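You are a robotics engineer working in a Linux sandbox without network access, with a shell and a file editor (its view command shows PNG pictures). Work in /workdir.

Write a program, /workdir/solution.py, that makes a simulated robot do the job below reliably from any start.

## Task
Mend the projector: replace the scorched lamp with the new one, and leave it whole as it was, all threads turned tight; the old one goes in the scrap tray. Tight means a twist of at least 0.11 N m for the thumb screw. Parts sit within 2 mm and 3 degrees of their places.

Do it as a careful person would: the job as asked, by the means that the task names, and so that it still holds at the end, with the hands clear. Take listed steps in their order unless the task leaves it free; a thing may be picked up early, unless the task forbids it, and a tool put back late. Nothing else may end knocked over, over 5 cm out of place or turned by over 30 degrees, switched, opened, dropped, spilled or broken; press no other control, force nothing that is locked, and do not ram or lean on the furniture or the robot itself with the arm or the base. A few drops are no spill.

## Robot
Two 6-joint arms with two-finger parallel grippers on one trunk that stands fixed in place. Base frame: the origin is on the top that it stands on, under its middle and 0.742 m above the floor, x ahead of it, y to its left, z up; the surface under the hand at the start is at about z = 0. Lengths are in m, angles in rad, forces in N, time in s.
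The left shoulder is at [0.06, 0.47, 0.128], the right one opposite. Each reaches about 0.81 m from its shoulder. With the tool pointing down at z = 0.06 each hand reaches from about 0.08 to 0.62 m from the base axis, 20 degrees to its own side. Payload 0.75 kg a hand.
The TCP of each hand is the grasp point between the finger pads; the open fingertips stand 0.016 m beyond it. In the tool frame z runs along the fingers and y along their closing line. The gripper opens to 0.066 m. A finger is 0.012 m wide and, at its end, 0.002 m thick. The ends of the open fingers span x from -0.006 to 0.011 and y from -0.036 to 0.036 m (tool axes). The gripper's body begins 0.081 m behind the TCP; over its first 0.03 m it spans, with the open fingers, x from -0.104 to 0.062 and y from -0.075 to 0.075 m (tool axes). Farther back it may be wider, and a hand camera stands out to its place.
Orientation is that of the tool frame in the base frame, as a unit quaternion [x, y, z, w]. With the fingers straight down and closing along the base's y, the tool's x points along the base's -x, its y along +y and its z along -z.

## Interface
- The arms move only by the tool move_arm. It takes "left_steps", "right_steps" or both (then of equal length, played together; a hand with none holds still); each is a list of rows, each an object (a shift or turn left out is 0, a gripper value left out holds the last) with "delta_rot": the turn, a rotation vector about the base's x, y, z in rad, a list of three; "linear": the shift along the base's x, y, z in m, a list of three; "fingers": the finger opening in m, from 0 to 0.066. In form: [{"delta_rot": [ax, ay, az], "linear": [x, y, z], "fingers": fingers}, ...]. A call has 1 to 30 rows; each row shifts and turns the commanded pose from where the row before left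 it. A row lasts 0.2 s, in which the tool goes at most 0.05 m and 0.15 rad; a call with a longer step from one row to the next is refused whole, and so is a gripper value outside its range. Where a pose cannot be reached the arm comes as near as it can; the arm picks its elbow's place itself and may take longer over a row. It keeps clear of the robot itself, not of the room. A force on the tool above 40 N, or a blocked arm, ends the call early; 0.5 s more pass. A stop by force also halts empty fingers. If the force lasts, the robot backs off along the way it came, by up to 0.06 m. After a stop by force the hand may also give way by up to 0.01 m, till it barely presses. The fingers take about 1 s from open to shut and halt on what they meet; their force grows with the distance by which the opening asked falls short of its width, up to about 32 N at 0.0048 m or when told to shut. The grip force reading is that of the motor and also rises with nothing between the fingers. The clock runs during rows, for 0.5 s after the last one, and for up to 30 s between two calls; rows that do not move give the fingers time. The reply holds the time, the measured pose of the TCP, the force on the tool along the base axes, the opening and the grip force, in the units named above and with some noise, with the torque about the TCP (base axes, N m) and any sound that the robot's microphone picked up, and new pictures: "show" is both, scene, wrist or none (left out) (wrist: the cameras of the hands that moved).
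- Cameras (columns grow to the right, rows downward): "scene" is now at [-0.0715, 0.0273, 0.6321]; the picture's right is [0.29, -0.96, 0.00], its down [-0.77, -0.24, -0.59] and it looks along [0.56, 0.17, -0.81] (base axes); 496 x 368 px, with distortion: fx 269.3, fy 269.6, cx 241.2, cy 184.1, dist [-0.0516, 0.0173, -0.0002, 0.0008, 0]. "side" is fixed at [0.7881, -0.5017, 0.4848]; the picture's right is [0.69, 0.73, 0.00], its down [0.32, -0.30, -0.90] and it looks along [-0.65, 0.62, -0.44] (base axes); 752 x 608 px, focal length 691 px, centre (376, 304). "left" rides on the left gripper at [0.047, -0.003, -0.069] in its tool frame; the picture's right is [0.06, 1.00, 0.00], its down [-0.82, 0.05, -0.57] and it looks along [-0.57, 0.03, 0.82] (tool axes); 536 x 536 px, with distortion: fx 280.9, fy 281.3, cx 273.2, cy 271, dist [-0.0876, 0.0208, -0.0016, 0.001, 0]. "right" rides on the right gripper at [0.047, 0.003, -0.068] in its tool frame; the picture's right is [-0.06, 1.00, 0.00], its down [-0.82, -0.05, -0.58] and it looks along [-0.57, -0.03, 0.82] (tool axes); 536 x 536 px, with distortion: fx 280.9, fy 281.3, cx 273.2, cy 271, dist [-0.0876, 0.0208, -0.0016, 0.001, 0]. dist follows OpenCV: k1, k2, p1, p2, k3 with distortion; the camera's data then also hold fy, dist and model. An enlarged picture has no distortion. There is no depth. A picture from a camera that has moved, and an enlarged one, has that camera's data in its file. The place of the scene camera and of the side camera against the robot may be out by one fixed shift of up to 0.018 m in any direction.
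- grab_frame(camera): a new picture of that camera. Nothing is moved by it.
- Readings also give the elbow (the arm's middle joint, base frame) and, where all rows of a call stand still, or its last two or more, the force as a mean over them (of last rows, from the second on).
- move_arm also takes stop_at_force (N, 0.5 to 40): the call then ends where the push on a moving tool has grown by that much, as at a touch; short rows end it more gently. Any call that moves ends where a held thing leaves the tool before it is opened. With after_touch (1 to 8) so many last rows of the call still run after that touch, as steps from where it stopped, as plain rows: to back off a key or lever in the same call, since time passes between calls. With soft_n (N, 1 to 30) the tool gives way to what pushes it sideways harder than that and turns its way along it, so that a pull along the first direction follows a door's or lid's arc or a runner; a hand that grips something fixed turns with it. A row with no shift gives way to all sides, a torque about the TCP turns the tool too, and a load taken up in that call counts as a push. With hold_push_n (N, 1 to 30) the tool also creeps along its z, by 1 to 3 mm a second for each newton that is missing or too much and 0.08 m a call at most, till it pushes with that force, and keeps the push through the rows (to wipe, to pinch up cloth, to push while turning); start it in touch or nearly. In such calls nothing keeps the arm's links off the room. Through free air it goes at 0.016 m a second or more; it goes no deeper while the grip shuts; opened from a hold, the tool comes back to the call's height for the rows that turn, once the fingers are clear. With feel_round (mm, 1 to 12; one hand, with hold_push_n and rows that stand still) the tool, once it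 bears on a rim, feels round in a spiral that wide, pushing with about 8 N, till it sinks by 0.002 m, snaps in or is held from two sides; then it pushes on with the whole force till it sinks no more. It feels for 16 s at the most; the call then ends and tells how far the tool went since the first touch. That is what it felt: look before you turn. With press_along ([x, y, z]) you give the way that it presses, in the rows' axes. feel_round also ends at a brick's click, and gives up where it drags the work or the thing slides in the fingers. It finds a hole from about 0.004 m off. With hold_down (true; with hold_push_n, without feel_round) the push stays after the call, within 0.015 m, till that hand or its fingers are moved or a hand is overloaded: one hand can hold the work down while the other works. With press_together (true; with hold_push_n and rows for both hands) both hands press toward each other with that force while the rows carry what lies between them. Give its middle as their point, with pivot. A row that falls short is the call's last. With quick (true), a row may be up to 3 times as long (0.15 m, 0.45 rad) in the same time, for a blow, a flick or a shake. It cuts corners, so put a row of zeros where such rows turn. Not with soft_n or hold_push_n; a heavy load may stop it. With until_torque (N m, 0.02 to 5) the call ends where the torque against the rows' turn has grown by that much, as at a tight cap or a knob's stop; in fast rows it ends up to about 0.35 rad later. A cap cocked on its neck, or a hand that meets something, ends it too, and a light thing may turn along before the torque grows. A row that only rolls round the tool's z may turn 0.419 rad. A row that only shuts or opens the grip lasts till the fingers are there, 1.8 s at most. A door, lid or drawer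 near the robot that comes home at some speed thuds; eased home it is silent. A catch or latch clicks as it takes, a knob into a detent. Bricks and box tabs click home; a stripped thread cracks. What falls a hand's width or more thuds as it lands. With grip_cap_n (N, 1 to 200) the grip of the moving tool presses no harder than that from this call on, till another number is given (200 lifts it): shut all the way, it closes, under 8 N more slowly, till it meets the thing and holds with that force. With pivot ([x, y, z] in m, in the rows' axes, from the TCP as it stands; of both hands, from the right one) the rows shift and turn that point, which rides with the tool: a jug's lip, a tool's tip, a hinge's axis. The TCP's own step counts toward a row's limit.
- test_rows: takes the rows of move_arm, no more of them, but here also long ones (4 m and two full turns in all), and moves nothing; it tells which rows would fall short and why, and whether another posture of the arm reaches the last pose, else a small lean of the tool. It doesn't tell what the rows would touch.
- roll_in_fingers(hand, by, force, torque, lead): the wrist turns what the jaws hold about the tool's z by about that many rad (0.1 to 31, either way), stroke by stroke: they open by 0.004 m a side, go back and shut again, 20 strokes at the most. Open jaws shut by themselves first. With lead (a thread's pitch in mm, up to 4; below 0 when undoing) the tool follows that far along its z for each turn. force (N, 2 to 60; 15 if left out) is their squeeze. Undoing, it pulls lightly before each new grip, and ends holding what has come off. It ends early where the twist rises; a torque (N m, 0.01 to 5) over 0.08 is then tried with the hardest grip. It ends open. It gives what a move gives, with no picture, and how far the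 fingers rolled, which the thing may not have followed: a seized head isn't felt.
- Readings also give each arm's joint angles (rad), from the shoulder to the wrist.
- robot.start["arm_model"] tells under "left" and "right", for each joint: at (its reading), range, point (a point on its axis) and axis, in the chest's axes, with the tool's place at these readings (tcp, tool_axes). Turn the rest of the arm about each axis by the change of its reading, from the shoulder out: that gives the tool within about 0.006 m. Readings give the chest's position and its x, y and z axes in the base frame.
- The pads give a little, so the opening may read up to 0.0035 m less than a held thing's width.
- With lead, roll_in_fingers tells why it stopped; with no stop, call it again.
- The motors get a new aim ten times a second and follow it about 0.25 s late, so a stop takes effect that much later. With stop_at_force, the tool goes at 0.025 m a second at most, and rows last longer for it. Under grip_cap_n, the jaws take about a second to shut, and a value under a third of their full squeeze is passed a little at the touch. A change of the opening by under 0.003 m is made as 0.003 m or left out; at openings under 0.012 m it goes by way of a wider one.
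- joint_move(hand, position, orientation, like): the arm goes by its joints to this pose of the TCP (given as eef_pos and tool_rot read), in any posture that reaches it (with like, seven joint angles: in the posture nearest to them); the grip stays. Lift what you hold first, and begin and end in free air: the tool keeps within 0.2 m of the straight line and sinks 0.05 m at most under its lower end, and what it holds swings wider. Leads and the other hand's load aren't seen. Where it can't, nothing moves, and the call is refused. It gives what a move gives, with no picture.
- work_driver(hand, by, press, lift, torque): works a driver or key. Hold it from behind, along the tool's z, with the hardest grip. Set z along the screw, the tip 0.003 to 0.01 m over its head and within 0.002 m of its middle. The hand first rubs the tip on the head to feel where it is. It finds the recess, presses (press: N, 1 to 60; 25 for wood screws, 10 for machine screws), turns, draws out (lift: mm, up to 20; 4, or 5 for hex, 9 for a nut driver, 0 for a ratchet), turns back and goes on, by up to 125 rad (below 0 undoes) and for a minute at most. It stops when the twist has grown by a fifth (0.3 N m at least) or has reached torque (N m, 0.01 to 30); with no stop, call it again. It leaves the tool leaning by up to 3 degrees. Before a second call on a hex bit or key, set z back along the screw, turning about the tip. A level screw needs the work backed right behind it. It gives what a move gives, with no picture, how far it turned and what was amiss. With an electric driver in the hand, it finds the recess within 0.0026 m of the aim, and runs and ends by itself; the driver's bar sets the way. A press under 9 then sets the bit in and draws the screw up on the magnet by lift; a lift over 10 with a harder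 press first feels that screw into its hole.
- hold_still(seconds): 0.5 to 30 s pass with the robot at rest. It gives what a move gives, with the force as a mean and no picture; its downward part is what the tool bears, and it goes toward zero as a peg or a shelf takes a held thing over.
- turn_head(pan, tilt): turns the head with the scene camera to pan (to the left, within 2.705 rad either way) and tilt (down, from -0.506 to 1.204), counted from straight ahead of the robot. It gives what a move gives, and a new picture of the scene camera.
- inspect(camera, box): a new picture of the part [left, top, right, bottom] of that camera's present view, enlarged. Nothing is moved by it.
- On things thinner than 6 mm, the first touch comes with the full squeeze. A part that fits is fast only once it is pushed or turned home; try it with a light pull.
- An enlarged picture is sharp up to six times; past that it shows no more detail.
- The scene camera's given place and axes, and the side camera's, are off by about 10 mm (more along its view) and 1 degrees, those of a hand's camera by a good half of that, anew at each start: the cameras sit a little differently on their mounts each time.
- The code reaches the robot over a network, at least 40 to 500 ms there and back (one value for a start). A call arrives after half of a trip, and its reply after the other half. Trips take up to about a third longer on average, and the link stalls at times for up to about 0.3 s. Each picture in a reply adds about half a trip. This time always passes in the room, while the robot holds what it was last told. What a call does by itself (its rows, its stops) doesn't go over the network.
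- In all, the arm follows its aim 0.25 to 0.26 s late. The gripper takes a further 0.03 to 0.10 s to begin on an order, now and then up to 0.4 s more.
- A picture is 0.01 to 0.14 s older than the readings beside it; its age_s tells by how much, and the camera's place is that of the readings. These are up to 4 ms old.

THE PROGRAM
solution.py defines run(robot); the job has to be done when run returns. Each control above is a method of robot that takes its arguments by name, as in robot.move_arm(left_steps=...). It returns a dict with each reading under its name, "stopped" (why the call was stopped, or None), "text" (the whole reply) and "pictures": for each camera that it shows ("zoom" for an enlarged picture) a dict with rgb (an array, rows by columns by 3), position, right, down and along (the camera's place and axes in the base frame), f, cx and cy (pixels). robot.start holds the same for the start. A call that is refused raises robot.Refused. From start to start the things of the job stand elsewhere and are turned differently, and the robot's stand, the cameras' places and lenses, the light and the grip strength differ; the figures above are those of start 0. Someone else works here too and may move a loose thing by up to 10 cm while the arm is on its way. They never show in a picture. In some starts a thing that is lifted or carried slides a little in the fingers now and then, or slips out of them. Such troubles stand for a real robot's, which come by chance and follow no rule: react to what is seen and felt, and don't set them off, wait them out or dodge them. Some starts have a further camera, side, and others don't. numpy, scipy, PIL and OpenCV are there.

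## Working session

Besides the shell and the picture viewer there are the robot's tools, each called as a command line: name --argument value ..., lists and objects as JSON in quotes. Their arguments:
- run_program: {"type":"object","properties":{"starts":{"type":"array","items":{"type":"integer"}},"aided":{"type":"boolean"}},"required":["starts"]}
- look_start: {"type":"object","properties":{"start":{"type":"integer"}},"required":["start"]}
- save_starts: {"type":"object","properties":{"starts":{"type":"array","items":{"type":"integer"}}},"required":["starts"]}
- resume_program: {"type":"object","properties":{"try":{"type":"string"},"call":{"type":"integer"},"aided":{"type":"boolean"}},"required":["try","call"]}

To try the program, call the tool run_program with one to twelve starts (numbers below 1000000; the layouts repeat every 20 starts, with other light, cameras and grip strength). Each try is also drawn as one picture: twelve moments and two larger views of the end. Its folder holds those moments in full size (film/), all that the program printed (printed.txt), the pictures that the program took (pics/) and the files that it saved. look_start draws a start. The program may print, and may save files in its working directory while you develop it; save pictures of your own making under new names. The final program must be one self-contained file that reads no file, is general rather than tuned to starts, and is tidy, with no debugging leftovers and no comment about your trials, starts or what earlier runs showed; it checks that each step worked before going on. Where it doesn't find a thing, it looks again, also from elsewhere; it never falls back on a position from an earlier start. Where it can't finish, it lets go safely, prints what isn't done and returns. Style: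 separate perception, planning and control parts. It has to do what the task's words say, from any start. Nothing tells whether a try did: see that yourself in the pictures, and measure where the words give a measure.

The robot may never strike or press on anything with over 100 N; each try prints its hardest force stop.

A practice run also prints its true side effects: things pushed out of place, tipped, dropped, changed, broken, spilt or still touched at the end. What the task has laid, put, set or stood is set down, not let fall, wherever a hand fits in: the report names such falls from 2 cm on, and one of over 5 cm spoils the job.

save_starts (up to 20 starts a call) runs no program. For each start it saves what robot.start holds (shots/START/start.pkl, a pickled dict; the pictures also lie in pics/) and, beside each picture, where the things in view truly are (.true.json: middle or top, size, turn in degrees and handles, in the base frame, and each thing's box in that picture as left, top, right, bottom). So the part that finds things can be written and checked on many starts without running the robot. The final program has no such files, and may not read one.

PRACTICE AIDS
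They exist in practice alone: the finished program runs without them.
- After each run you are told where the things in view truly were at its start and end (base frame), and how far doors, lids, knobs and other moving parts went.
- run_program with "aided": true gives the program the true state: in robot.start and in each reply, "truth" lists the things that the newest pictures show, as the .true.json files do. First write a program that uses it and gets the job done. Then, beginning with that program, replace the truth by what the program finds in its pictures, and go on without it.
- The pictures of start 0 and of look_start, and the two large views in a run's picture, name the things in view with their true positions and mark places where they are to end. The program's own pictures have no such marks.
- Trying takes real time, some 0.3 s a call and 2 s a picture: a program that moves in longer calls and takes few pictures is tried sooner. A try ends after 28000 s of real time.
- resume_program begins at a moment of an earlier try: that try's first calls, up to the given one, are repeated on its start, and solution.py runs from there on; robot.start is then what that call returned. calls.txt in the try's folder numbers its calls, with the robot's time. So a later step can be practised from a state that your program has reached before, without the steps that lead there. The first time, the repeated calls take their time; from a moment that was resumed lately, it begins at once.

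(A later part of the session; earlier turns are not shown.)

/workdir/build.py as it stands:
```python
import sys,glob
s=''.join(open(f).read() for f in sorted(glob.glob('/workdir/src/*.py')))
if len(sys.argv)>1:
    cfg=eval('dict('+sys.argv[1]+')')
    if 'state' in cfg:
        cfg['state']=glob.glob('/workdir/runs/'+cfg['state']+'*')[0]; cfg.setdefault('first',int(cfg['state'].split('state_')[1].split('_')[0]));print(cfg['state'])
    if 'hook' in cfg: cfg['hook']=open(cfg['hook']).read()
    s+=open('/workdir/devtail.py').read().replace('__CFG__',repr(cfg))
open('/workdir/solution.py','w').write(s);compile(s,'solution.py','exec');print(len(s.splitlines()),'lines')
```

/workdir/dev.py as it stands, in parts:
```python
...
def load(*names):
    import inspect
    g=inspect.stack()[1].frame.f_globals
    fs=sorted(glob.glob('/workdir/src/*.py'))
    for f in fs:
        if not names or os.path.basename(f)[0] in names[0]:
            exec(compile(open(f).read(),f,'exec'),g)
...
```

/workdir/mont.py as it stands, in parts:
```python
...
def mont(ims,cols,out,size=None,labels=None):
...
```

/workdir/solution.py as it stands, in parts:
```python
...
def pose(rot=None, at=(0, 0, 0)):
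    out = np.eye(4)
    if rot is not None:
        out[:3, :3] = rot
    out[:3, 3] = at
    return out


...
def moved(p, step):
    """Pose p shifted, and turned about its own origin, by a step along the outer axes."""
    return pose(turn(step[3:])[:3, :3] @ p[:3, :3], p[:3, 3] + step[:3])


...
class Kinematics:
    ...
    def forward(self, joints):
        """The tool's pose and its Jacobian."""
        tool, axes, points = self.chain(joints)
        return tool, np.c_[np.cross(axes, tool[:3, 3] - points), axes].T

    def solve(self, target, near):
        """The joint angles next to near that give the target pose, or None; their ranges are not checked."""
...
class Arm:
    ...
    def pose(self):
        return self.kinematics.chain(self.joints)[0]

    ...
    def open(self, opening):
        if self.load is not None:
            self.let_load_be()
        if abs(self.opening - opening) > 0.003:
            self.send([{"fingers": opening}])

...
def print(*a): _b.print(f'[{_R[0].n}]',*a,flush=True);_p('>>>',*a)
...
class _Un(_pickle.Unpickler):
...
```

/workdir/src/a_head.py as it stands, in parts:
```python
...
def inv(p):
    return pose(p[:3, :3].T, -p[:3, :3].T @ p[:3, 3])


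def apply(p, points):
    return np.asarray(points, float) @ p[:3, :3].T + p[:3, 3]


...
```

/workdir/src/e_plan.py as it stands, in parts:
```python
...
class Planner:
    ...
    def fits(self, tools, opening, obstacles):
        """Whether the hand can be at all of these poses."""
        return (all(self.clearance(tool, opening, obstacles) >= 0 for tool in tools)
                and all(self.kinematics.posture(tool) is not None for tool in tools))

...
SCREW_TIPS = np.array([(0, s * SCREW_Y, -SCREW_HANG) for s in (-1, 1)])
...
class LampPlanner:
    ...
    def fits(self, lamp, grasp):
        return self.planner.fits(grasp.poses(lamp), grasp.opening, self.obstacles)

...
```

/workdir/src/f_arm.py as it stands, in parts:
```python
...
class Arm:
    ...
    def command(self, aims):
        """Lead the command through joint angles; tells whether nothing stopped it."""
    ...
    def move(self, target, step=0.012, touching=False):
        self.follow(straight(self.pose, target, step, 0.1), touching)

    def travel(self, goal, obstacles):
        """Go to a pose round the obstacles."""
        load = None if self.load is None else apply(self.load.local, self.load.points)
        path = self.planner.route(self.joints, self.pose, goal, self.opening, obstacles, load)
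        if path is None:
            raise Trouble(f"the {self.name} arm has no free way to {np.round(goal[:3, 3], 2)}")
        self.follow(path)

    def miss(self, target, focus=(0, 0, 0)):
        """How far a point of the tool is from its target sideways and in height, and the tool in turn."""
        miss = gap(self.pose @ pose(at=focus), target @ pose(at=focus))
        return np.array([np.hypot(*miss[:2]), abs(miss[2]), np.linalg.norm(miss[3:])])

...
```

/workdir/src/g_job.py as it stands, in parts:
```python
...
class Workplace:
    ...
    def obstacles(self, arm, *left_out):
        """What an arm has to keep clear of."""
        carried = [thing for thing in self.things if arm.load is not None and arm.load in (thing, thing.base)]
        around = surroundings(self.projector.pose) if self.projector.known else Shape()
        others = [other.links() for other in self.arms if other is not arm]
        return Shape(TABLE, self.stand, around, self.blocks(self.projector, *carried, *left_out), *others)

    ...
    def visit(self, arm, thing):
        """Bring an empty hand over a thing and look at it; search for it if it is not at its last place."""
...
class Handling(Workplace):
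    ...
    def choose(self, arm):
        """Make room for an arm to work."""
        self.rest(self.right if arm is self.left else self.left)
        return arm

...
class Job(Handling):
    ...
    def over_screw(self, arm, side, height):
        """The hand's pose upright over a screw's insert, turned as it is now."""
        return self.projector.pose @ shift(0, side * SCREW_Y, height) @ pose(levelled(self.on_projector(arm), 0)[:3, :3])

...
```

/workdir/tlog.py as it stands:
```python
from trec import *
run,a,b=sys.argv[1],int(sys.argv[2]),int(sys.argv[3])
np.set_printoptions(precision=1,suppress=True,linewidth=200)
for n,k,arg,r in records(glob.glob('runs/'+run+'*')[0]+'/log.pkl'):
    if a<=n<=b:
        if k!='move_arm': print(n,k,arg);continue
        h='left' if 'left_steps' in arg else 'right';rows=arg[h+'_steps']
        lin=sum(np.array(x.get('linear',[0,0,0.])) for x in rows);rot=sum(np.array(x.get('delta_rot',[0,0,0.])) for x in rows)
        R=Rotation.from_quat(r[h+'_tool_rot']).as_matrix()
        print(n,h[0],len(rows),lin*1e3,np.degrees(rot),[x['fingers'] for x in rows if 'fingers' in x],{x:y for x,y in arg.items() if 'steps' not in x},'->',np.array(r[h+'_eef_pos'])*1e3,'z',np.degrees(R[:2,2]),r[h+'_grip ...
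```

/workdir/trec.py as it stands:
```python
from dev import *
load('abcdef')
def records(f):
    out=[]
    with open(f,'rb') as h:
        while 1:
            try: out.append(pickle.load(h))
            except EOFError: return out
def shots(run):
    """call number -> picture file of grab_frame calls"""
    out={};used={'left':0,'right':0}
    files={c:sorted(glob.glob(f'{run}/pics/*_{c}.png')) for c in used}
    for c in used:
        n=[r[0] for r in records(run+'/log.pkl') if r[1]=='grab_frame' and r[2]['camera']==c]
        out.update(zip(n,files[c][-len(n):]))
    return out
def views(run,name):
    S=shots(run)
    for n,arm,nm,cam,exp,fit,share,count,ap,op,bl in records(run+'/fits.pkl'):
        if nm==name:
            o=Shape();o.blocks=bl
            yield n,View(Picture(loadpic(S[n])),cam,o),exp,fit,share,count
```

```bash
cd /workdir && awk '$1>=312 && $1<=400' runs/029_start23/dev.txt | grep -v "spot l projector" | cut -c1-150 | sed 's/dq \[[^]]*\]//'; python3 tlog.py 029_start23 326 356 | cut -c1-170
```

```text
 312   524   spot l cover True 0.95/182 d [-0.5 0. -0.4][0. 0.2 0.4]  
 314   525   spot l cover True 0.93/179 d [-0. -0.  0.1][-0. -0.4 0. ]  
 314   525   aim 3 1.0
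 316   527   spot l cover True 0.93/178 d [ 0.  0. -0.1][0.1 0.3 0. ]  
 316   527   spot screw 1 0.88/22 [ 0.5 0.1 -0.3][-1.5 -0.4 -0. ]
 316   527   spot screw -1 0.50/11 [ 0.4 0.2 -0.2][-0.6 -0.2 0. ]
 321   537   travel l [0.21  0.019 0.223] miss [2.  0.2 6.5] 2s sag [  1. -13.  -9.  -3.  -4.   6.]
 322   537   spot l cover True 1.00/405 d [ 0.7 0.2 -0.9][-0.1 -0.8 0.1]  local [ 0.8 -0.5 -1.5][-0.3 -0.9 0.1]
 322   537 STEP 8 tighten the left screw
 324   540   travel l [0.212 0.019 0.223] miss [0.8 3.  4. ] 2s sag [  1. -14.   2.  -3. -12.   3.]
 325   540   spot l cover True 0.99/396 d [ 0. -0.1 0. ][ 0.1 -0.  0.1]  local [ 0.9 -0.6 -1.4][-0.2 -0.9 0.1]
 325   540   spot screw 1 0.94/31 [ 0.7 -2.5 7.2][ 30.7 -1.5 -20.7]
 327   547   travel l [0.223 0.049 0.168] miss [1.1 0.8 6.9] 4s sag [ -2. -10.  -2.   3. -11.   3.]
 328   547   spot l cover True 1.00/293 d [ 0.2 -0. -0.2][0.1 0. 0.1]  local [ 1.1 -0.6 -1.6][-0.1 -0.9 0.2]
 330   549   spot l cover True 1.00/284 d [-0. -0.  0.2][-0. 0. 0.]  local [ 1. -0.7 -1.4][-0.2 -0.8 0.2]
 336   556   settle 6 [0.4 1.1 8.6]
 340   564   travel l [0.21  0.018 0.223] miss [ 2.8  2.2 11.4] 4s sag [ -2. -12.  -2.  -4.  -5.   5.]
 341   564   spot l cover True 0.99/398 d [-0.1 0.1 -0.1][-0. -0.1 -0.3]  local [ 0.9 -0.6 -1.5][-0.2 -0.9 -0. ]
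 341   564   spot screw 1 0.85/28 [-0.5 0.1 5.9][25.7 14.6 65.5]
 343   569   travel l [0.22  0.047 0.167] miss [3.1 2.3 7.2] 3s sag [  3.  -9.   1.  -3. -17.   6.]
 344   569   spot l cover True 1.00/321 d [-0.1 -0.1 1.3][-0.  0.7 0.1]  local [ 0.8 -0.7 -0.2][-0.2 -0.2 0.1]
 346   571   spot l cover True 1.00/279 d [ 0.1 -0.  0.1][-0.1 0.1 0. ]  local [ 0.9 -0.7 -0.1][-0.3 -0.1 0.2]
 352   577   settle 6 [0.6 1.5 0.7]
 356   586   travel l [0.211 0.018 0.223] miss [1.1 0.1 5. ] 4s sag [ -1. -15.   2.  -4. -11.   2.]
 357   586   spot l cover True 0.99/397 d [ 0.1 0.1 -1.3][ 0. -0.6 -0.3]  local [ 0.9 -0.6 -1.3][-0.2 -0.7 -0.1]
 357   586   spot screw 1 0.94/29 [-1.7 0.1 5.6][27.3 4. 21.7]
 359   593   travel l [0.225 0.05  0.168] miss [ 3.2  0.6 12.9] 6s sag [ -0. -12.  -5.   8. -12.   4.]
 360   593   spot l cover True 1.00/347 d [-0. -0.1 0.2][ 0.1 -0.  0.1]  local [ 0.9 -0.7 -1.2][-0.2 -0.8 -0. ]
 363   596   spot l cover True 1.00/313 d [-0.  0.  0.2][-0.1 0.1 -0. ]  local [ 0.9 -0.7 -1. ][-0.2 -0.7 -0. ]
 370   603 >>> tighten the left screw: the left hand does not get to its place
 372   606 STEP 8 tighten the left screw
 374   613   travel l [0.212 0.018 0.222] miss [ 0.8  0.9 13.6] 6s sag [ -3. -14.  -1.  -2.  -7.  -0.]
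 375   613   spot l cover True 0.99/399 d [-0.2 0.2 -0.4][-0.1 -0.3 -0.2]  local [ 0.7 -0.5 -1.4][-0.3 -1. -0.2]
 375   613   spot screw 1 0.90/28 [-1.7 0.1 5.7][27.2 3.9 21.7]
 377   620   travel l [0.225 0.049 0.168] miss [2.9 1.4 8.2] 6s sag [-3. -6. -9.  6. -8.  1.]
 378   620   spot l cover True 1.00/353 d [ 0.2 -0.3 0.2][0.1 0.2 0.2]  local [ 0.9 -0.7 -1.2][-0.2 -0.8 -0. ]
 380   622   spot l cover True 1.00/320 d [-0.  0.  0.2][-0.  0.1 -0. ]  local [ 0.9 -0.7 -1. ][-0.2 -0.7 -0. ]
 385   632   travel l [0.212 0.018 0.222] miss [ 1.   0.6 10.4] 6s sag [ -0. -13.  -5.  -4.  -6.   4.]
 386   632   spot l cover True 0.99/400 d [-0.  0.1 -0.4][ 0. -0.2 -0.1]  local [ 0.9 -0.6 -1.4][-0.2 -0.9 -0.1]
 386   632   spot screw 1 0.94/30 [-0.5 1.5 5.7][ 26.6 -4.6 -21.9]
 388   638   travel l [0.225 0.048 0.167] miss [2.9 0.4 9.2] 4s sag [ -1.  -5. -16.   5.  -4.   4.]
 389   638   spot l cover True 0.99/298 d [ 0.2 -0.2 -0.2][ 0.2 -0.  0.2]  local [ 1.1 -0.8 -1.6][ 0. -0.9 0.1]
 392   641   spot l cover True 1.00/308 d [0. 0. 0.2][-0.1 0.  0. ]  local [ 1.1 -0.8 -1.4][-0. -0.9 0.1]
 397   650   travel l [0.213 0.018 0.221] miss [ 2.3  2.9 11.7] 4s sag [ -4. -10.  -8.  -2.   2.   0.]
 398   650   spot l cover True 0.99/396 d [-0.4 0.3 -0. ][-0.2 -0.2 -0.2]  local [ 0.7 -0.5 -1.5][-0.2 -1.1 -0.1]
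 398   650   spot screw 1 0.81/22 [-1.4 -0.2 3.4][ 0.4 -2.1 0. ]
 399   653   travel l [0.224 0.049 0.158] miss [3.2 0.8 2.8] 3s sag [  2.  -5. -12.  -4.  -0.   7.]
326 l 1 [0. 0. 0.] [0. 0. 0.] [0.052] {} -> [212.8  20.3 229.9] z [  5.1 -14.4] 0.0522 [-2.2, 7.0, -4.5]  
327 l 18 [ 10.1  33.3 -63.7] [12.  12.2 56.5] [] {} -> [222.9  50.7 172.3] z [ 1.  -0.2] 0.0522 [-0.4, -0.2, 1.9]  
328 grab_frame {'camera': 'left'}
329 l 3 [ -0.7  -2.1 -15.1] [-0.8  0.8 -0.4] [] {} -> [222.9  50.4 157.8] z [ 0.5 -0.7] 0.0522 [-0.6, -1.5, 2.5]  
330 grab_frame {'camera': 'left'}
331 l 3 [ -1.1  -0.3 -22.3] [ 0.3 -0.4  0.1] [] {} -> [224.7  51.  134.9] z [ 0.6 -0.8] 0.0522 [0.4, -1.0, 3.2]  
332 l 2 [-1.1 -2.5  4.8] [-0.1 -0.1  0.1] [] {} -> [222.4  49.8 135.3] z [ 0.5 -0.3] 0.0522 [-3.2, 8.1, -1.9]  
333 l 2 [0.7 3.  6. ] [-1.2 -0.   0.4] [] {} -> [224.   50.  134.4] z [ 0.3 -0.5] 0.0522 [4.4, -9.8, -0.3]  
334 l 2 [-2.1 -0.1  1.1] [ 0.1 -0.6 -1.1] [] {} -> [221.8  49.8 135.1] z [ 0.7 -0.5] 0.0522 [5.1, -10.8, 0.5]  
335 l 2 [ 2.8 -0.9  4.6] [-0.4  0.4  0.5] [] {} -> [222.9  50.4 138. ] z [ 0.4 -0.4] 0.0522 [-0.2, 0.4, -3.7]  
336 l 2 [ 0.4  2.1 -6.6] [ 0.3 -0.3  0.6] [] {} -> [222.5  50.2 134.4] z [ 0.5 -0.5] 0.0522 [4.4, -9.8, 1.2]  
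337 l 1 [0. 0. 0.] [0. 0. 0.] [0.024499999999999997] {} -> [222.6  50.5 133.4] z [ 0.6 -0.6] 0.0248 [4.5, -10.7, 1.6]  
338 l 1 [0. 0. 0.] [0. 0. 0.] [0.036] {} -> [222.7  51.  133.4] z [ 0.5 -0.4] 0.036 [1.2, -2.1, -1.8]  
339 l 4 [-0.1 -0.2 33.2] [-0.2 -0.1  0. ] [] {} -> [222.1  52.9 161.1] z [ 0.5 -0.1] 0.036 [1.2, -1.1, -4.1]  
340 l 18 [-13.5 -33.   67.3] [-11.6 -14.4 -57.4] [] {} -> [209.9  17.8 228.5] z [  4.7 -15.1] 0.036 [0.9, -1.7, -2.5]  
341 grab_frame {'camera': 'left'}
342 l 1 [0. 0. 0.] [0. 0. 0.] [0.052] {} -> [209.9  17.  230. ] z [  4.8 -15.4] 0.0522 [0.7, -0.2, -4.0]  
343 l 13 [ 13.3  33.5 -72.7] [ 20.   -1.4 -44.9] [] {} -> [222.   51.1 173.8] z [0.5 0. ] 0.0522 [-0.6, -0.5, 2.4]  
344 grab_frame {'camera': 'left'}
345 l 3 [ -4.6  -4.5 -16.1] [-1.1 -0.5 -0.1] [] {} -> [219.3  48.4 156. ] z [ 1.  -0.7] 0.0522 [1.2, -1.8, 2.7]  
346 grab_frame {'camera': 'left'}
347 l 3 [ -0.1   0.1 -20.6] [ 0.1  0.  -0.7] [] {} -> [219.6  47.  136.5] z [ 0.9 -0.8] 0.0522 [0.8, -1.2, 3.1]  
348 l 2 [-0.4  1.7  8.9] [-1.1 -0.5  0.7] [] {} -> [218.6  49.1 133. ] z [ 0.8 -0.4] 0.0522 [2.9, -9.2, -0.1]  
349 l 2 [ 1.3 -2.4  6.7] [-0.6 -0.2  0.2] [] {} -> [218.6  48.4 135.5] z [ 0.9 -0.4] 0.0522 [0.8, -1.3, -4.5]  
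350 l 2 [ 1.1  2.2 -4.2] [ 0.1  0.1 -0.5] [] {} -> [220.5  48.6 135.1] z [ 1.1 -0.9] 0.0522 [3.1, -10.0, 0.0]  
351 l 2 [-2.6 -3.  -5.4] [1.1 0.5 0.4] [] {} -> [219.   49.1 135.7] z [ 0.9 -0.6] 0.0522 [-2.3, 8.1, -2.9]  
352 l 2 [ 0.2 -0.6 -0.2] [-0.  -0.  -0.6] [] {} -> [219.2  47.9 137. ] z [ 0.9 -0.6] 0.0522 [-2.9, 8.9, -2.3]  
353 l 1 [0. 0. 0.] [0. 0. 0.] [0.024499999999999997] {} -> [219.1  47.8 137.1] z [ 0.9 -0.6] 0.0248 [-1.6, 4.2, -1.1]  
354 l 1 [0. 0. 0.] [0. 0. 0.] [0.036] {} -> [218.9  48.1 137.1] z [ 0.8 -0.6] 0.036 [-2.1, 3.1, -1.8]  
355 l 4 [-1.1  1.7 40.1] [-1.1 -0.3  0. ] [] {} -> [217.   48.  166.3] z [ 0.7 -0.3] 0.036 [0.6, -0.5, -4.5]  
356 l 17 [ -6.8 -28.2  62.1] [-17.9   4.3  45.8] [] {} -> [210.9  18.7 226.6] z [  4.9 -14.7] 0.036 [0.9, -1.5, -3.6]  
```

```bash
cd /workdir && cat > tlead.py <<'E'
from trec import *
import types
np.set_printoptions(precision=1,suppress=True,linewidth=200)
def state(run,k='0_0'):
    m=types.ModuleType('solution');exec(open(run+'/solution.py').read(),m.__dict__)
    return m._Un(open(f'{run}/state_{k}.pkl','rb')).load()[1]
def series(run,h):
    run=glob.glob('runs/'+run+'*')[0]
    arm=getattr(state(run),h);K=arm.kinematics;C=arm.aimed
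    rd=lambda r:pose(Rotation.from_quat(r[h+'_tool_rot']).as_matrix(),r[h+'_eef_pos'])
    R=records(run+'/log.pkl');out=[(0,0,arm.read_joints,K.solve(C,arm.read_joints),0,.066,[],[0,0,0],[0,0,0])]
    for n,k,arg,r in R:
        if h+'_eef_pos' not in r: continue
        rows=arg.get(h+'_steps',[])
        for x in rows: C=moved(C,np.r_[x.get('linear',[0,0,0]),x.get('delta_rot',[0,0,0])])
        M=rd(r)
        if r.get('stopped') and rows: C=M
        q=np.array(r[h+'_joint angles'])[K.used];qm=K.solve(M,q);qc=K.solve(C,q)
        if qc is None or qm is None: continue
        out.append((n,len(rows),qm,qc,r['t'],r[h+'_grip_width'],rows,r[h+'_wrist_force'],r[h+'_torque']))
    return out,K
if __name__=='__main__':
    S,K=series(sys.argv[1],sys.argv[2]);a,b=int(sys.argv[3]),int(sys.argv[4])
    for p,s in zip(S,S[1:]):
        tau=K.forward(s[2])[1].T@np.r_[s[7],s[8]]
        if a<=s[0]<=b: print(s[0],s[1],f'{s[4]-p[4]:.1f}s dcmd',(s[3]-p[3])*1e3,'dq',(s[2]-p[2])*1e3,'lead',(s[3]-s[2])*1e3,'tau',tau)
E
python3 tlead.py 029_start23 left 305 320;  python3 tlead.py 029_start23 left 357 372; python3 tlead.py 029_start25 left 33 46
```

```text
305 2 1.1s dcmd [  3.0799 -26.3182  -1.6006  -2.1143  13.6135   3.8054] dq [ 3.7494 -9.4988 -0.6599 -7.209   8.8745  7.4736] lead [ 10.6535 -15.1294  -5.7474  -5.7891 -15.1511  10.6195] tau [-0.1024  1.3472  0.9777 -0.0887 -0.3093 -0.0196]
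306 2 1.1s dcmd [ -0.6656  27.1912  -0.9515  11.0949 -11.2661 -11.6573] dq [  2.2835   7.2686   0.1993   5.7227 -15.0248  -2.9654] lead [  7.7044   4.7932  -6.8983  -0.417  -11.3924   1.9275] tau [ 0.114   0.1653  1.2823 -0.1402  0.9215 -0.0333]
307 2 1.0s dcmd [ -7.9415 -24.0859  -1.1689  -0.6112  19.796   -0.7006] dq [-1.9993 -3.3771 -3.1044 -2.265  22.7891 -3.8925] lead [  1.7621 -15.9155  -4.9629   1.2368 -14.3855   5.1194] tau [-0.0305  1.3365  1.33   -0.1645 -0.0772 -0.0163]
308 2 1.0s dcmd [ -0.9623  23.2979  15.9297   1.6453 -18.991   11.181 ] dq [ -1.0751  -0.9412   7.3193   3.5705 -16.4956   7.0573] lead [  1.8749   8.3235   3.6475  -0.6884 -16.8809   9.2432] tau [-0.1973 -0.8613 -1.0351 -0.1425 -0.0155 -0.0591]
309 1 1.3s dcmd [-0.  0. -0.  0.  0. -0.] dq [ 0.0802 -0.1781  0.1967 -0.1251 -0.3124  4.5779] lead [  1.7947   8.5016   3.4508  -0.5632 -16.5684   4.6652] tau [ 0.2257 -0.9892 -1.1649  0.0697 -0.0423 -0.0838]
310 5 1.6s dcmd [  0.0017 -38.2016 -49.2995  -8.778   58.7294  12.012 ] dq [ -1.441  -11.5051 -41.6231  -7.5218  56.1975  11.3412] lead [  3.2374 -18.195   -4.2255  -1.8195 -14.0365   5.3361] tau [-0.0926  1.2931  0.9547 -0.0953 -0.3111 -0.0027]
311 13 3.3s dcmd [ 140.1483  500.4288 -640.5384  -90.9964   60.375   938.5485] dq [ 142.2833  482.3434 -632.0375  -88.9926   53.4203  938.5246] lead [  1.1024  -0.1097 -12.7264  -3.8233  -7.0818   5.3599] tau [-0.1867  1.0884  3.1622 -0.0698  1.8715 -0.0158]
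313 3 1.7s dcmd [-21.0152  16.8251 -12.4518  19.3481   9.7326 -23.9023] dq [-17.4675  18.4298 -13.1201  13.5171   8.2105 -20.2704] lead [ -2.4453  -1.7144 -12.0582   2.0078  -5.5597   1.728 ] tau [ 0.4005  0.9698  3.1458  0.0112  1.9158 -0.0198]
315 5 1.9s dcmd [ -0.8327   3.6205  29.3646   5.6398 -24.4092  -1.1287] dq [ -1.1008   6.1341   7.7266   7.7746 -12.5942  -3.4642] lead [ -2.1772  -4.228    9.5799  -0.127  -17.3747   4.0636] tau [ 0.0852 -1.0159 -0.7553 -0.0291  0.0479 -0.0177]
317 7 2.5s dcmd [  7.5643   1.1549  33.6685 -13.2829 -36.5401  11.7894] dq [  3.0434  -0.8647  29.0583  -7.2374 -33.9589   3.199 ] lead [  2.3437  -2.2083  14.19    -6.1725 -19.9559  12.654 ] tau [ 0.0994 -5.3799 -4.3602  0.0284 -0.703  -0.0931]
318 2 1.0s dcmd [ 0.     -2.0238 -4.609   0.0629  2.5846 -0.6148] dq [0. 0. 0. 0. 0. 0.] lead [  2.3437  -4.2321   9.581   -6.1096 -17.3714  12.0392] tau [ 0.4578 -1.7588 -0.1488  0.0044  0.5717 -0.098 ]
319 1 1.9s dcmd [ 0. -0.  0. -0.  0.  0.] dq [-0.4589 -1.3982  2.3061  2.9974 -4.4787  0.0596] lead [  2.8026  -2.8339   7.2749  -9.107  -12.8927  11.9796] tau [ 0.0277 -1.0039 -1.7981 -0.0408 -0.8018 -0.0137]
320 5 1.7s dcmd [ -9.8961 -62.0856 -84.6647   1.9283 115.263    1.7198] dq [ -6.9919 -32.6267 -74.2157  -2.3039 109.5549   8.7526] lead [ -0.1017 -32.2929  -3.1741  -4.8748  -7.1846   4.9469] tau [ 0.3013  1.8942  0.9591  0.1183 -0.2735  0.0231]
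358 1 1.9s dcmd [-0.      0.0001 -0.0003  0.      0.0002 -0.    ] dq [ 0.3008 -1.5608 -3.8014 -0.2435 -1.9985 -0.8416] lead [  1.4478 -24.9099  -1.408   -0.5205 -13.0387   6.4527] tau [-0.5014  1.1474 -0.0818 -0.165  -0.4874 -0.0231]
359 24 5.5s dcmd [ -53.0542  121.0641   28.9539  -11.913   158.9246 1521.7977] dq [ -48.7341   97.2608   26.0404  -17.3399  153.7352 1520.3581] lead [-2.8722 -1.1066  1.5055  4.9065 -7.8493  7.8923] tau [-0.11   -0.4364  0.3242 -0.0736  0.3465 -0.0266]
361 3 1.5s dcmd [  0.823    2.5883  40.9995  21.0427 -59.2778   0.792 ] dq [ -0.9673   4.3014  30.7524  19.3411 -49.4735   5.5028] lead [ -1.0819  -2.8198  11.7526   6.608  -17.6536   3.1815] tau [-0.3895 -1.7215 -1.2352 -0.2585  0.0663 -0.0407]
362 2 1.0s dcmd [  5.     -23.7132  10.2472 -10.2984  -1.8044 -12.7108] dq [ 1.7528  2.2247 12.0422 -3.5534 -6.8212 -7.9821] lead [  2.1653 -28.7576   9.9577  -0.137  -12.6368  -1.5472] tau [-0.0858  0.1446 -2.7497  0.0765 -2.0623  0.0396]
364 3 1.5s dcmd [  0.5538  30.1788  54.7468  -0.9323 -65.1556  11.2585] dq [  6.0761   9.4608  44.1639  -3.6616 -56.3677   4.865 ] lead [ -3.357   -8.0396  20.5406   2.5923 -21.4247   4.8463] tau [ 0.3221 -1.2027 -1.0481  0.2339 -0.0677  0.03  ]
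365 2 1.1s dcmd [-10.5223 -23.282   10.5828   8.7293  -8.7878  -9.6065] dq [ -8.6321  -1.8465  18.0773   4.0603 -15.4403  -1.5128] lead [ -5.2472 -29.4751  13.0461   7.2612 -14.7722  -3.2475] tau [-0.1038  0.1166 -2.7059 -0.134  -1.9649  0.0274]
366 2 1.0s dcmd [  8.114    0.5336 -21.4524  -7.3326  14.6394  -0.0803] dq [ 3.3974 -0.6509 -9.5755 -2.8353 13.7423  0.0034] lead [ -0.5306 -28.2906   1.1692   2.7639 -13.8751  -3.3311] tau [ 0.1063  1.2005  0.0316  0.1292 -0.5013 -0.0099]
367 2 1.1s dcmd [ -0.288   22.0243  16.085    7.5019 -15.0874  -0.0894] dq [  2.8493  -0.3395   8.7215   1.2075 -14.261   -1.3093] lead [ -3.6679  -5.9268   8.5328   9.0583 -14.7015  -2.1113] tau [-0.2484 -1.3323 -1.7903 -0.1847 -0.5714 -0.0315]
368 2 1.0s dcmd [ -8.1399   1.5337 -20.6111   0.2992  15.1628   7.9872] dq [-6.713  -2.1164 -7.3302  0.0288  9.4364  3.4574] lead [-5.0948 -2.2767 -4.7482  9.3287 -8.9751  2.4185] tau [ 0.0818  0.7587  2.7706 -0.0182  1.5866 -0.0094]
369 2 1.1s dcmd [  8.579    3.6486   0.7269   0.2662 -10.2795 -10.241 ] dq [ 2.0929  2.206  -3.305   2.8273 -2.4042 -2.7481] lead [  1.3913  -0.8341  -0.7162   6.7677 -16.8504  -5.0744] tau [-0.2282  0.2234  1.6929 -0.2053  1.2807 -0.0013]
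370 2 1.0s dcmd [ 1.4815  1.4466 18.0085 -8.5636  0.1415  0.4954] dq [ 6.1179 -0.5507 10.6303 -5.6653 -3.038  -2.9136] lead [ -3.2451   1.1632   6.662    3.8694 -13.6709  -1.6653] tau [-0.1728 -0.6016 -0.7116 -0.0219 -0.0964 -0.0104]
371 1 1.1s dcmd [0. 0. 0. 0. 0. 0.] dq [0. 0. 0. 0. 0. 0.] lead [ -3.2451   1.1632   6.662    3.8694 -13.6709  -1.6653] tau [-0.2717 -0.8747 -0.4948 -0.1417  0.109   0.0392]
372 4 1.4s dcmd [   0.6336  -41.4817 -102.6615    0.1227  116.1448   -0.1756] dq [  0.3221 -10.3682 -93.3473  -1.9368 113.5139   2.2663] lead [ -2.9336 -29.9503  -2.6521   5.9289 -11.0399  -4.1072] tau [ 0.4292  1.7474  0.7708  0.2079 -0.4768 -0.0186]
33 2 1.3s dcmd [0. 0. 0. 0. 0. 0.] dq [0. 0. 0. 0. 0. 0.] lead [  2.8737  10.1752  -1.3381  -4.6874 -24.9888  13.5046] tau [-0.3577  0.1049  1.9744  0.2863  1.0218 -0.02  ]
35 2 2.0s dcmd [ -9.6671 -23.6501  38.9518  -1.2939 -54.6981  13.1241] dq [ -5.2193  -1.534   25.4907  -3.9322 -52.3347  21.5716] lead [ -1.5741 -11.9408  12.123   -2.0491 -27.3523   5.0571] tau [ 0.4691  0.1139 -2.4411 -0.1007 -1.5128 -0.005 ]
37 3 2.2s dcmd [ -6.4277  -0.3491  49.0693 -12.9871 -52.0752   1.7682] dq [ -5.9565  -4.6579  50.9016 -11.2349 -54.0908   1.5073] lead [ -2.0453  -7.6321  10.2907  -3.8013 -25.3367   5.318 ] tau [ 0.2837  0.1047 -1.9793 -0.1261 -1.1868  0.0035]
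39 3 2.3s dcmd [-20.2799  41.8139  45.5382  -9.1178 -62.9094   3.971 ] dq [-18.8758  15.0459  50.2785  -8.8172 -64.729   -0.0121] lead [ -3.4494  19.1359   5.5503  -4.1019 -23.5171   9.3011] tau [-0.0792 -0.6127 -0.6864 -0.1302  0.1362  0.0083]
40 2 1.2s dcmd [ -1.4056   4.7695 -18.7299  -0.3058   9.8086   3.9866] dq [-3.538   6.912  -4.5975 -1.0044  5.7514  0.9479] lead [ -1.317   16.9935  -8.5821  -3.4033 -19.4599  12.3398] tau [-0.3972  0.3932  2.2883  0.3357  1.041   0.006 ]
41 2 1.3s dcmd [  7.1333 -24.1525  -0.1472   0.7197 -11.9208   3.0236] dq [ 2.0144 -1.8435 -1.2601 -0.7805 -6.0874  4.1285] lead [  3.8019  -5.3155  -7.4692  -1.903  -25.2933  11.2349] tau [-0.3535  1.2544  0.8787 -0.0632 -0.0158 -0.0336]
42 2 1.3s dcmd [ 0.1195 -0.3022  1.1151  5.2874 10.1587 -1.0961] dq [ 0.5003 -2.0701  0.1679 -0.1026  0.0441  0.23  ] lead [  3.4211  -3.5476  -6.522    3.4869 -15.1787   9.9088] tau [ 0.0605  0.6864 -0.2641 -0.0569 -0.8035 -0.0219]
43 2 1.2s dcmd [-0.3803 23.763   0.9475  1.591   2.1188 -8.0008] dq [ 1.2142  6.7281 -1.2182  6.9338  7.9263 -2.2104] lead [  1.8266  13.4874  -4.3564  -1.8559 -20.9862   4.1185] tau [-0.6259  0.2928  1.8632  0.0016  0.8456 -0.0247]
44 2 1.3s dcmd [ -4.6126 -26.9711  11.9374 -11.3449 -13.7929   0.8802] dq [ -0.3796  -1.7107  -0.7005 -11.1787  -3.1659  -5.2457] lead [ -2.4064 -11.773    8.2816  -2.0221 -31.6132  10.2443] tau [ 0.5207  0.4141 -1.5503  0.1213 -1.1174  0.0163]
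45 2 1.2s dcmd [-1.2136 -3.2337  2.8421 11.8384 -2.6213 14.1367] dq [-1.982  -6.8398  1.3688 11.3044 -8.5509 16.1421] lead [ -1.638   -8.1669   9.7549  -1.4881 -25.6836   8.2389] tau [ 0.5258 -0.0574 -2.3881 -0.17   -1.3454 -0.0068]
46 1 1.3s dcmd [ 0.  0. -0. -0.  0.  0.] dq [-0.4847  0.393  -0.6249  0.4234  0.4467  2.1273] lead [ -1.1533  -8.5598  10.3798  -1.9115 -26.1303   6.1116] tau [ 0.3268  0.5421 -1.3204  0.0196 -1.1228  0.0028]
```

```bash
cd /workdir && cat > h_dith.py <<'E'
if k==2:
    def go(job):
        rng=np.random.default_rng(1)
        for arm,side in ((job.left,1),):
            job.choose(arm);arm.open(.036);job.visit(arm,job.cover)
            arm.travel(job.over_screw(arm,side,.06),job.obstacles(arm))
            base=job.over_screw(arm,side,.06)
            def dith(target,amps):
                q=arm.kinematics.solve(target,arm.joints)
                arm.command([q]+[q+arm.STICKING*a*(-1)**i for i,a in enumerate(amps)]+[q])
                arm.trail=np.zeros(6)
            methods={'now':lambda t:arm.move(t),
                     'A':lambda t:dith(t,np.linspace(2,1,6)),
                     'B':lambda t:dith(t,np.linspace(3,1,8)),
                     'C':lambda t:dith(t,np.repeat(np.linspace(2,.8,6),1)*1.0) if 0 else dith2(t,np.linspace(2,.7,6))}
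            def dith2(target,amps):
                q=arm.kinematics.solve(target,arm.joints)
                arm.command([q]+[q+arm.STICKING*a*(-1)**i for i,a in enumerate(amps) for _ in (0,1)]+[q])
                arm.trail=np.zeros(6)
            for name,m in methods.items():
                out=[]
                for trial in range(7):
                    t=moved(base,np.r_[rng.uniform(-.003,.003,2),rng.uniform(-.012,.012),0,0,0])
                    row=[]
                    for c in range(3):
                        m(t);row.append(arm.miss(t)*1e3)
                    out.append(row)
                out=np.array(out)
                print(name,'rms by call',np.sqrt((out**2).mean(0)).round(1).tolist(),'max',out.max(0).round(1).tolist())
    go(job);raise SystemExit
E
python3 build.py "hook='h_dith.py',skip=(1,)"
```

```text
1983 lines
```

run_program --starts '[23,25]'

```text
start 23: the program ran to its end; ended at 233 s after 93 calls; force stops 0; side effects: none; picture: runs/030_start23/film.png
truly, at the start (base frame, m): lamp cover middle [0.221, -0.002, 0.115], turned -90.0 degrees; new lamp middle [0.271, 0.329, 0.03], turned 171.0 degrees; thumb screw middle [0.221, 0.054, 0.113], turned -90.0 degrees; thumb screw middle [0.221, -0.058, 0.113], turned -90.0 degrees; scrap tray top [0.24, -0.26, 0.004], turned -90.0 degrees; white projector middle [0.251, 0.05, 0.054], turned -90.0 degrees; scrap tray middle [0.24, -0.26, 0.014], turned -90.0 degrees; leaflet middle [0.513, 0.073, 0.133], turned -93.0 degrees
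truly, at the end (base frame, m): lamp cover middle [0.221, -0.002, 0.115], turned -90.0 degrees; new lamp middle [0.271, 0.329, 0.03], turned 171.0 degrees; thumb screw middle [0.221, 0.054, 0.113], turned -90.0 degrees; thumb screw middle [0.221, -0.058, 0.113], turned -90.0 degrees; scrap tray top [0.24, -0.26, 0.004], turned -90.0 degrees; white projector middle [0.251, 0.05, 0.054], turned -90.0 degrees; leaflet middle [0.513, 0.073, 0.133], turned -93.0 degrees; scrap tray middle [0.24, -0.26, 0.014], turned -90.0 degrees; coiled network cable middle [0.61, -0.47, 0.01], turned -50.0 degrees
[30] now rms by call [[1.0, 1.3, 7.2], [0.6, 1.3, 6.1], [0.9, 1.3, 7.1]] max [[1.4, 2.4, 9.0], [0.9, 2.7, 8.4], [1.6, 2.2, 11.3]]
[51] A rms by call [[1.4, 2.3, 6.0], [1.8, 2.3, 7.2], [1.2, 1.5, 4.7]] max [[2.2, 3.9, 9.6], [3.0, 4.2, 12.2], [1.9, 3.1, 6.1]]
[72] B rms by call [[2.1, 3.0, 5.0], [1.5, 2.5, 3.7], [2.1, 1.6, 4.4]] max [[3.3, 6.1, 7.7], [2.2, 3.5, 6.5], [3.0, 2.8, 6.5]]
[93] C rms by call [[2.4, 2.2, 5.7], [1.7, 1.9, 5.4], [2.3, 3.2, 6.2]] max [[3.5, 3.4, 6.6], [2.4, 3.5, 8.2], [3.4, 5.5, 11.1]]
[93] END t 233 cpu 3

start 25: the program ran to its end; ended at 257 s after 93 calls; force stops 0; side effects: none; picture: runs/030_start25/film.png
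truly, at the start (base frame, m): lamp cover middle [0.221, -0.052, 0.115], turned -90.0 degrees; new lamp middle [0.351, 0.255, 0.03], turned 22.0 degrees; thumb screw middle [0.221, 0.004, 0.113], turned -90.0 degrees; thumb screw middle [0.221, -0.108, 0.113], turned -90.0 degrees; scrap tray top [0.24, -0.31, 0.004], turned -90.0 degrees; white projector middle [0.25, 0.0, 0.054], turned -90.0 degrees; leaflet middle [0.543, -0.054, 0.133], turned -93.0 degrees; scrap tray middle [0.24, -0.31, 0.014], turned -90.0 degrees
truly, at the end (base frame, m): lamp cover middle [0.221, -0.052, 0.115], turned -90.0 degrees; new lamp middle [0.351, 0.255, 0.03], turned 22.0 degrees; thumb screw middle [0.221, 0.004, 0.113], turned -90.0 degrees; thumb screw middle [0.221, -0.108, 0.113], turned -90.0 degrees; scrap tray top [0.24, -0.31, 0.004], turned -90.0 degrees; white projector middle [0.25, 0.0, 0.054], turned -90.0 degrees; scrap tray middle [0.24, -0.31, 0.014], turned -90.0 degrees; leaflet middle [0.543, -0.054, 0.133], turned -93.0 degrees; coiled network cable middle [0.61, -0.52, 0.01], turned -50.0 degrees
[30] now rms by call [[0.9, 1.7, 7.2], [1.0, 2.2, 6.5], [1.3, 2.1, 7.0]] max [[1.4, 3.1, 8.9], [1.8, 3.9, 9.4], [2.0, 3.9, 10.7]]
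[51] A rms by call [[1.1, 3.3, 6.8], [1.1, 1.9, 5.6], [0.9, 2.0, 6.1]] max [[1.9, 6.9, 10.7], [1.8, 3.3, 8.8], [1.3, 3.3, 8.6]]
[72] B rms by call [[1.4, 3.4, 6.8], [1.3, 3.5, 8.2], [1.9, 3.8, 7.3]] max [[2.6, 5.8, 10.7], [1.6, 7.9, 17.4], [2.8, 6.6, 9.5]]
[93] C rms by call [[1.8, 2.0, 6.4], [1.4, 2.7, 7.6], [1.8, 3.1, 7.4]] max [[2.9, 4.0, 14.0], [2.6, 4.2, 9.7], [2.6, 4.5, 10.2]]
[93] END t 257 cpu 3
```

```bash
cd /workdir && sed -i 's/^np.set_printoptions(precision=1.*$//; s/^if __name__==.__main__.:/if __name__=="__main__":\n    np.set_printoptions(precision=1,suppress=True,linewidth=200)/' tlead.py && sed -i "s/S,K=series(sys.argv\[1\],sys.argv\[2\]);/S,K=series(sys.argv[1],sys.argv[2]);np.set_printoptions(precision=1,suppress=True,linewidth=200);/" tlead.py && python3 tlead.py 030_start23 left 10 42 | sed 's/tau.*//' ; python3 - <<'E'
import pickle
from trec import *
R=records('runs/030_start23/log.pkl')
print(R[35][3])
E
```

```text
10 2 1.0s dcmd [ -6.1   7.8  24.3   9.2 -33.6  -6.4] dq [ -6.6  12.   22.8   6.1 -22.   -7.3] lead [ -0.   -0.4   6.8  -0.4 -16.8  -2.4] 
11 2 1.1s dcmd [  0.4 -26.2   1.4  -8.9  -3.6   0.8] dq [ 0.7 -1.4  6.  -7.8 -9.2  1.5] lead [ -0.3 -25.3   2.2  -1.6 -11.2  -3. ] 
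12 2 1.1s dcmd [ -0.2  -2.9 -18.6  10.9  13.6  -0.6] dq [ -0.9  -1.9 -10.5   6.7  15.2  -1.6] lead [  0.4 -26.3  -6.    2.6 -12.8  -2.1] 
13 2 1.0s dcmd [ -2.3  34.6 -37.1  -7.8  19.8  -1.4] dq [ -1.3   7.  -36.6   1.2  16.9   1.6] lead [-0.6  1.4 -6.5 -6.4 -9.9 -5.1] 
14 2 1.1s dcmd [-0.4  5.6 -0.5 -3.   2.9 -3. ] dq [-0.8  5.  -2.5 -5.6  3.6 -7.6] lead [ -0.2   2.   -4.5  -3.8 -10.6  -0.5] 
15 2 1.0s dcmd [ 0.4  0.7 16.   8.6 -0.7 12.6] dq [-0.3  2.6  6.4 -0.6  0.9 11.3] lead [  0.5   0.    5.1   5.4 -12.2   0.8] 
16 2 1.0s dcmd [  5.6 -27.8 -22.7   3.2   8.1 -13.7] dq [ 1.2 -6.4 -8.1 11.7  6.8 -9.6] lead [  5.  -21.4  -9.6  -3.  -10.9  -3.3] 
17 2 1.1s dcmd [  0.6   0.5  -0.7 -14.5  -0.3  11.9] dq [  5.   -0.3  -1.7 -15.6   0.1   4.4] lead [  0.6 -20.6  -8.6  -2.  -11.3   4.1] 
18 2 1.0s dcmd [-9.4  0.8  1.  13.1 -0.4 -0.5] dq [-6.2 -0.4  0.6  7.2 -0.2  3.4] lead [ -2.7 -19.4  -8.2   3.8 -11.5   0.3] 
19 2 1.1s dcmd [ 15.1 -13.8  34.6  -0.1 -15.1   4.4] dq [ 7.2 -8.5 12.8  7.2 -4.3 -0.6] lead [  5.2 -24.7  13.5  -3.5 -22.4   5.2] 
20 2 1.0s dcmd [  2.9  -3.3   8.1 -13.4  -3.5   5. ] dq [  3.7  -8.1  17.8  -9.4 -13.1   4.3] lead [  4.5 -19.9   3.8  -7.4 -12.8   5.9] 
21 2 1.0s dcmd [ -0.8  26.8 -23.6   8.1  17.6   0.7] dq [  0.9   8.5 -19.1  -0.6  20.6  -0.1] lead [  2.8  -1.6  -0.7   1.2 -15.8   6.7] 
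22 2 1.1s dcmd [ -8.9  -0.1  36.9   2.6 -36.1 -11.1] dq [ -5.6  -1.7  24.3   0.  -29.8  -2.9] lead [ -0.6   0.   11.9   3.9 -22.   -1.5] 
23 2 1.0s dcmd [ -0.    1.6 -15.4   2.6   9.7  -0.2] dq [ 0.3  0.2 -0.3 -0.   0.1  0.3] lead [ -0.9   1.4  -3.1   6.5 -12.4  -2. ] 
24 2 1.1s dcmd [-0.3  1.4 -1.1  2.6  1.6 -0.5] dq [-1.6  0.9  0.7 11.1  0.7 -4.3] lead [  0.3   1.9  -5.   -2.  -11.4   1.7] 
25 2 1.0s dcmd [  7.8  13.7 -29.8 -14.5  15.8  13.3] dq [  6.5  11.9 -25.4 -12.3   9.5  14.9] lead [ 1.7  3.6 -9.3 -4.3 -5.1  0.1] 
26 2 1.1s dcmd [ -8.7   1.7  -4.3   9.8   6.2 -17.6] dq [ -3.7   6.6 -10.3  -0.6  13.7 -10.8] lead [ -3.3  -1.2  -3.4   6.1 -12.6  -6.6] 
27 2 1.0s dcmd [  0.  -26.8  19.9   4.3 -15.4   9.3] dq [ -1.9  -2.5   7.9   7.3 -12.5  -0.9] lead [ -1.3 -25.5   8.6   3.2 -15.5   3.6] 
28 2 1.1s dcmd [  9.5  -9.2 -33.4  -8.9  37.4   4.7] dq [  4.4 -10.2 -23.3   0.5  37.9   3. ] lead [  3.8 -24.4  -1.5  -6.3 -16.    5.3] 
29 2 1.1s dcmd [  0.1   1.   17.9  -3.4 -16.6   1.7] dq [  2.1  -0.   10.7  -7.2 -17.9   1.3] lead [  1.7 -23.4   5.7  -2.5 -14.7   5.7] 
30 2 1.0s dcmd [ -7.    1.1 -20.8   9.8  17.3   0.4] dq [ -3.6   1.3 -11.3   8.9  16.1   1.6] lead [ -1.7 -23.6  -3.8  -1.7 -13.4   4.5] 
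31 9 2.4s dcmd [ 2.   4.8  0.8 -8.1  5.1 -7.2] dq [-3.7 -5.7 -1.5 -8.3  5.6 -6. ] lead [  4.  -13.2  -1.5  -1.4 -13.9   3.4] 
32 9 2.5s dcmd [ 3.2  0.3 -4.7  3.2  3.6  2.9] dq [ 8.1 -0.1 -8.8  2.8  2.2  5.2] lead [ -0.9 -12.7   2.7  -1.  -12.5   1.1] 
33 9 2.4s dcmd [-4.9  0.4  4.1  0.5  1.3 -2.3] dq [-2.9 -0.7  8.6  0.6 -3.5 -1.8] lead [ -2.8 -11.7  -1.9  -1.1  -7.7   0.5] 
34 9 2.5s dcmd [-11.6   4.2  26.   -0.2 -28.8 -10.2] dq [-14.6   2.9  26.    0.5 -24.4  -7.6] lead [  0.2 -10.4  -1.8  -1.8 -12.   -2. ] 
35 9 2.5s dcmd [ 3.   1.3  0.  -0.7 -4.4 -2.6] dq [ 1.7  2.4 -3.4 -3.3 -4.1 -5.2] lead [  1.5 -11.6   1.6   0.8 -12.3   0.7] 
36 9 2.4s dcmd [ 1.3 -1.2  3.4  2.6 -0.3  2.7] dq [-2.4 -0.4  5.6  6.   0.4 -1.2] lead [  5.2 -12.4  -0.7  -2.7 -13.    4.6] 
37 9 2.5s dcmd [ 14.9   2.8 -42.   -3.4  35.5  15.1] dq [ 17.5   3.1 -55.5  -6.1  39.4  18.1] lead [  2.7 -12.8  12.8   0.  -16.9   1.7] 
38 9 2.7s dcmd [-2.6 -0.4 13.5  2.7 -3.9 -2.9] dq [ 2.9  1.6 22.7  3.9 -7.6  1.1] lead [ -2.8 -14.8   3.7  -1.3 -13.2  -2.4] 
39 9 2.4s dcmd [-5.5 -2.  -9.2 -1.3  3.7 -4. ] dq [-8.5 -2.6 -3.8 -0.  -0.8 -8.5] lead [  0.2 -14.1  -1.7  -2.5  -8.7   2.1] 
40 9 2.4s dcmd [  0.3   5.3  15.3  -1.2 -20.9   1.7] dq [  0.1   0.8  13.4  -2.2 -17.6   0.1] lead [  0.4  -9.7   0.2  -1.5 -12.1   3.7] 
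41 9 2.5s dcmd [ 0.2  4.4  2.   1.  -3.3  1.6] dq [-0.6  4.6 -2.9  0.  -1.7  5.4] lead [  1.2  -9.8   5.   -0.6 -13.6  -0.1] 
42 9 2.5s dcmd [ 0.8 -0.1  4.8  1.  -1.6 -3.8] dq [ 1.2  0.6 14.2  1.1 -5.9 -3.3] lead [  0.7 -10.4  -4.4  -0.7  -9.4  -0.6] 
{'stopped': None, 't': 59.3, 'left_eef_pos': [0.2256, 0.0524, 0.1721], 'left_tool_rot': [0.578, 0.816, -0.003, -0.004], 'left_wrist_force': [0.4, -1.8, 0.4], 'left_torque': [0.01, 0.09, 0.01], 'left_grip_width': 0.036, 'left_grasp_force': 0.2, 'left_joint angles': [1.19, 0.321, 0.0, 1.323, 0.009, 1.501, -0.044], 'left_elbow': [0.116, 0.3301, 0.3942], 'right_eef_pos': [0.3294, -0.4693, 0.2531], 'right_tool_rot': [-0.001, 1.0, 0.004, 0.001], 'right_wrist_force': [6.2, 0.0, 4.1], 'right_torque': [-0.1, 0.2, 0.0], 'right_grip_width': 0.0661, 'right_grasp_force': 0.0, 'right_joint angles': [-0.002, -0.295, 0.0, 1.798, 0.007, 1.639, -0.003], 'right_elbow': [0.0301, -0.4701, 0.4319], "left joints allow a turn about the tool's z of": [2.967, -2.967], 'chest position': [-0.0, -0.0, 0.1281], 'chest axes': [[1.0, 0.0, 0.0], [0.0, 1.0, 0.0], [0.0, 0.0, 1.0]], 'head pan, tilt': [0.15, 1.1]}
```

```bash
cd /workdir && python3 tlog.py 029_start23 311 321 | cut -c1-150; python3 - <<'E'
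from trec import *
S=shots('runs/029_start23')
fs=[S[n] for n in (312,314,316,322,325,341)]
mont(fs,3,'/tmp/m.jpg',(536,536),['312','314','316','322','325','341'])
for n,arm,nm,cam,exp,fit,share,count,ap,op,bl in records('runs/029_start23/fits.pkl'):
    if 311<n<323:
        if nm=='projector': P=fit;print(n,nm,round(share,2),count)
        else: C=fit;print(n,nm,round(share,2))
        if n in(312,314,316) and 'C' in dir() and 'P' in dir(): print('   ',(apply(inv(P)@C,SCREW_TIPS)*1e3).round(1).tolist())
E
```

```text
311 l 13 [  27.4 -168.3   -3.7] [-1.3  1.5 43.8] [] {} -> [214.    4.7 149.9] z [ 1.1 -9. ] 0.0109 [-2.7, 9.5, -3.0]  
312 grab_frame {'camera': 'left'}
313 l 3 [ 6.8  0.8 -4.4] [ 0.4  1.1 -0. ] [] {} -> [220.3   4.8 145. ] z [ 0.3 -8.6] 0.0109 [-4.1, 9.4, -2.7]  
314 grab_frame {'camera': 'left'}
315 l 5 [ -1.3   1.8 -10.6] [0.4 0.5 0.1] [] {} -> [219.7   3.8 139.9] z [-0.1 -8.6] 0.0109 [0.1, -0.7, 2.6]  
316 grab_frame {'camera': 'left'}
317 l 7 [ -1.5   0.8 -10.5] [ 0.2 -0.6  0.2] [] {} -> [219.5   4.3 131.8] z [ 0.4 -8.8] 0.0109 [1.2, -3.5, 11.7]  
318 l 2 [ 0.2 -0.6  2.4] [-0.2 -0.1 -0. ] [] {} -> [219.5   4.3 131.8] z [ 0.4 -8.8] 0.0109 [-2.1, 3.7, 3.2]  
319 l 1 [0. 0. 0.] [0. 0. 0.] [0.0279] {} -> [219.3   3.9 131.9] z [ 0.3 -9.1] 0.028 [1.5, -4.5, 2.5]  
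320 l 5 [ 2.2  6.1 54.7] [-1.8 -0.5  0.4] [] {} -> [221.    9.6 168.9] z [ 0.4 -8.9] 0.028 [-0.3, -1.2, -4.2]  
321 l 9 [-13.3  12.3  52.8] [-6.9 -0.1 18.3] [] {} -> [209.6  21.5 226.2] z [  5.2 -14.8] 0.028 [2.9, -8.8, 0.4]  
312 cover 0.95
312 projector 1.0 106.73923140468234
    [[-5.1, -56.7, 7.9], [-4.9, 55.3, 6.9]]
314 cover 0.93
    [[0.8, -56.4, 3.5], [1.1, 55.6, 3.2]]
314 projector 1.0 101.0
    [[0.8, -56.2, 2.8], [1.0, 55.8, 2.7]]
316 cover 0.93
    [[-0.1, -57.2, -2.4], [0.1, 54.8, -2.5]]
322 projector 0.93 274.31536790237834
322 cover 1.0
```

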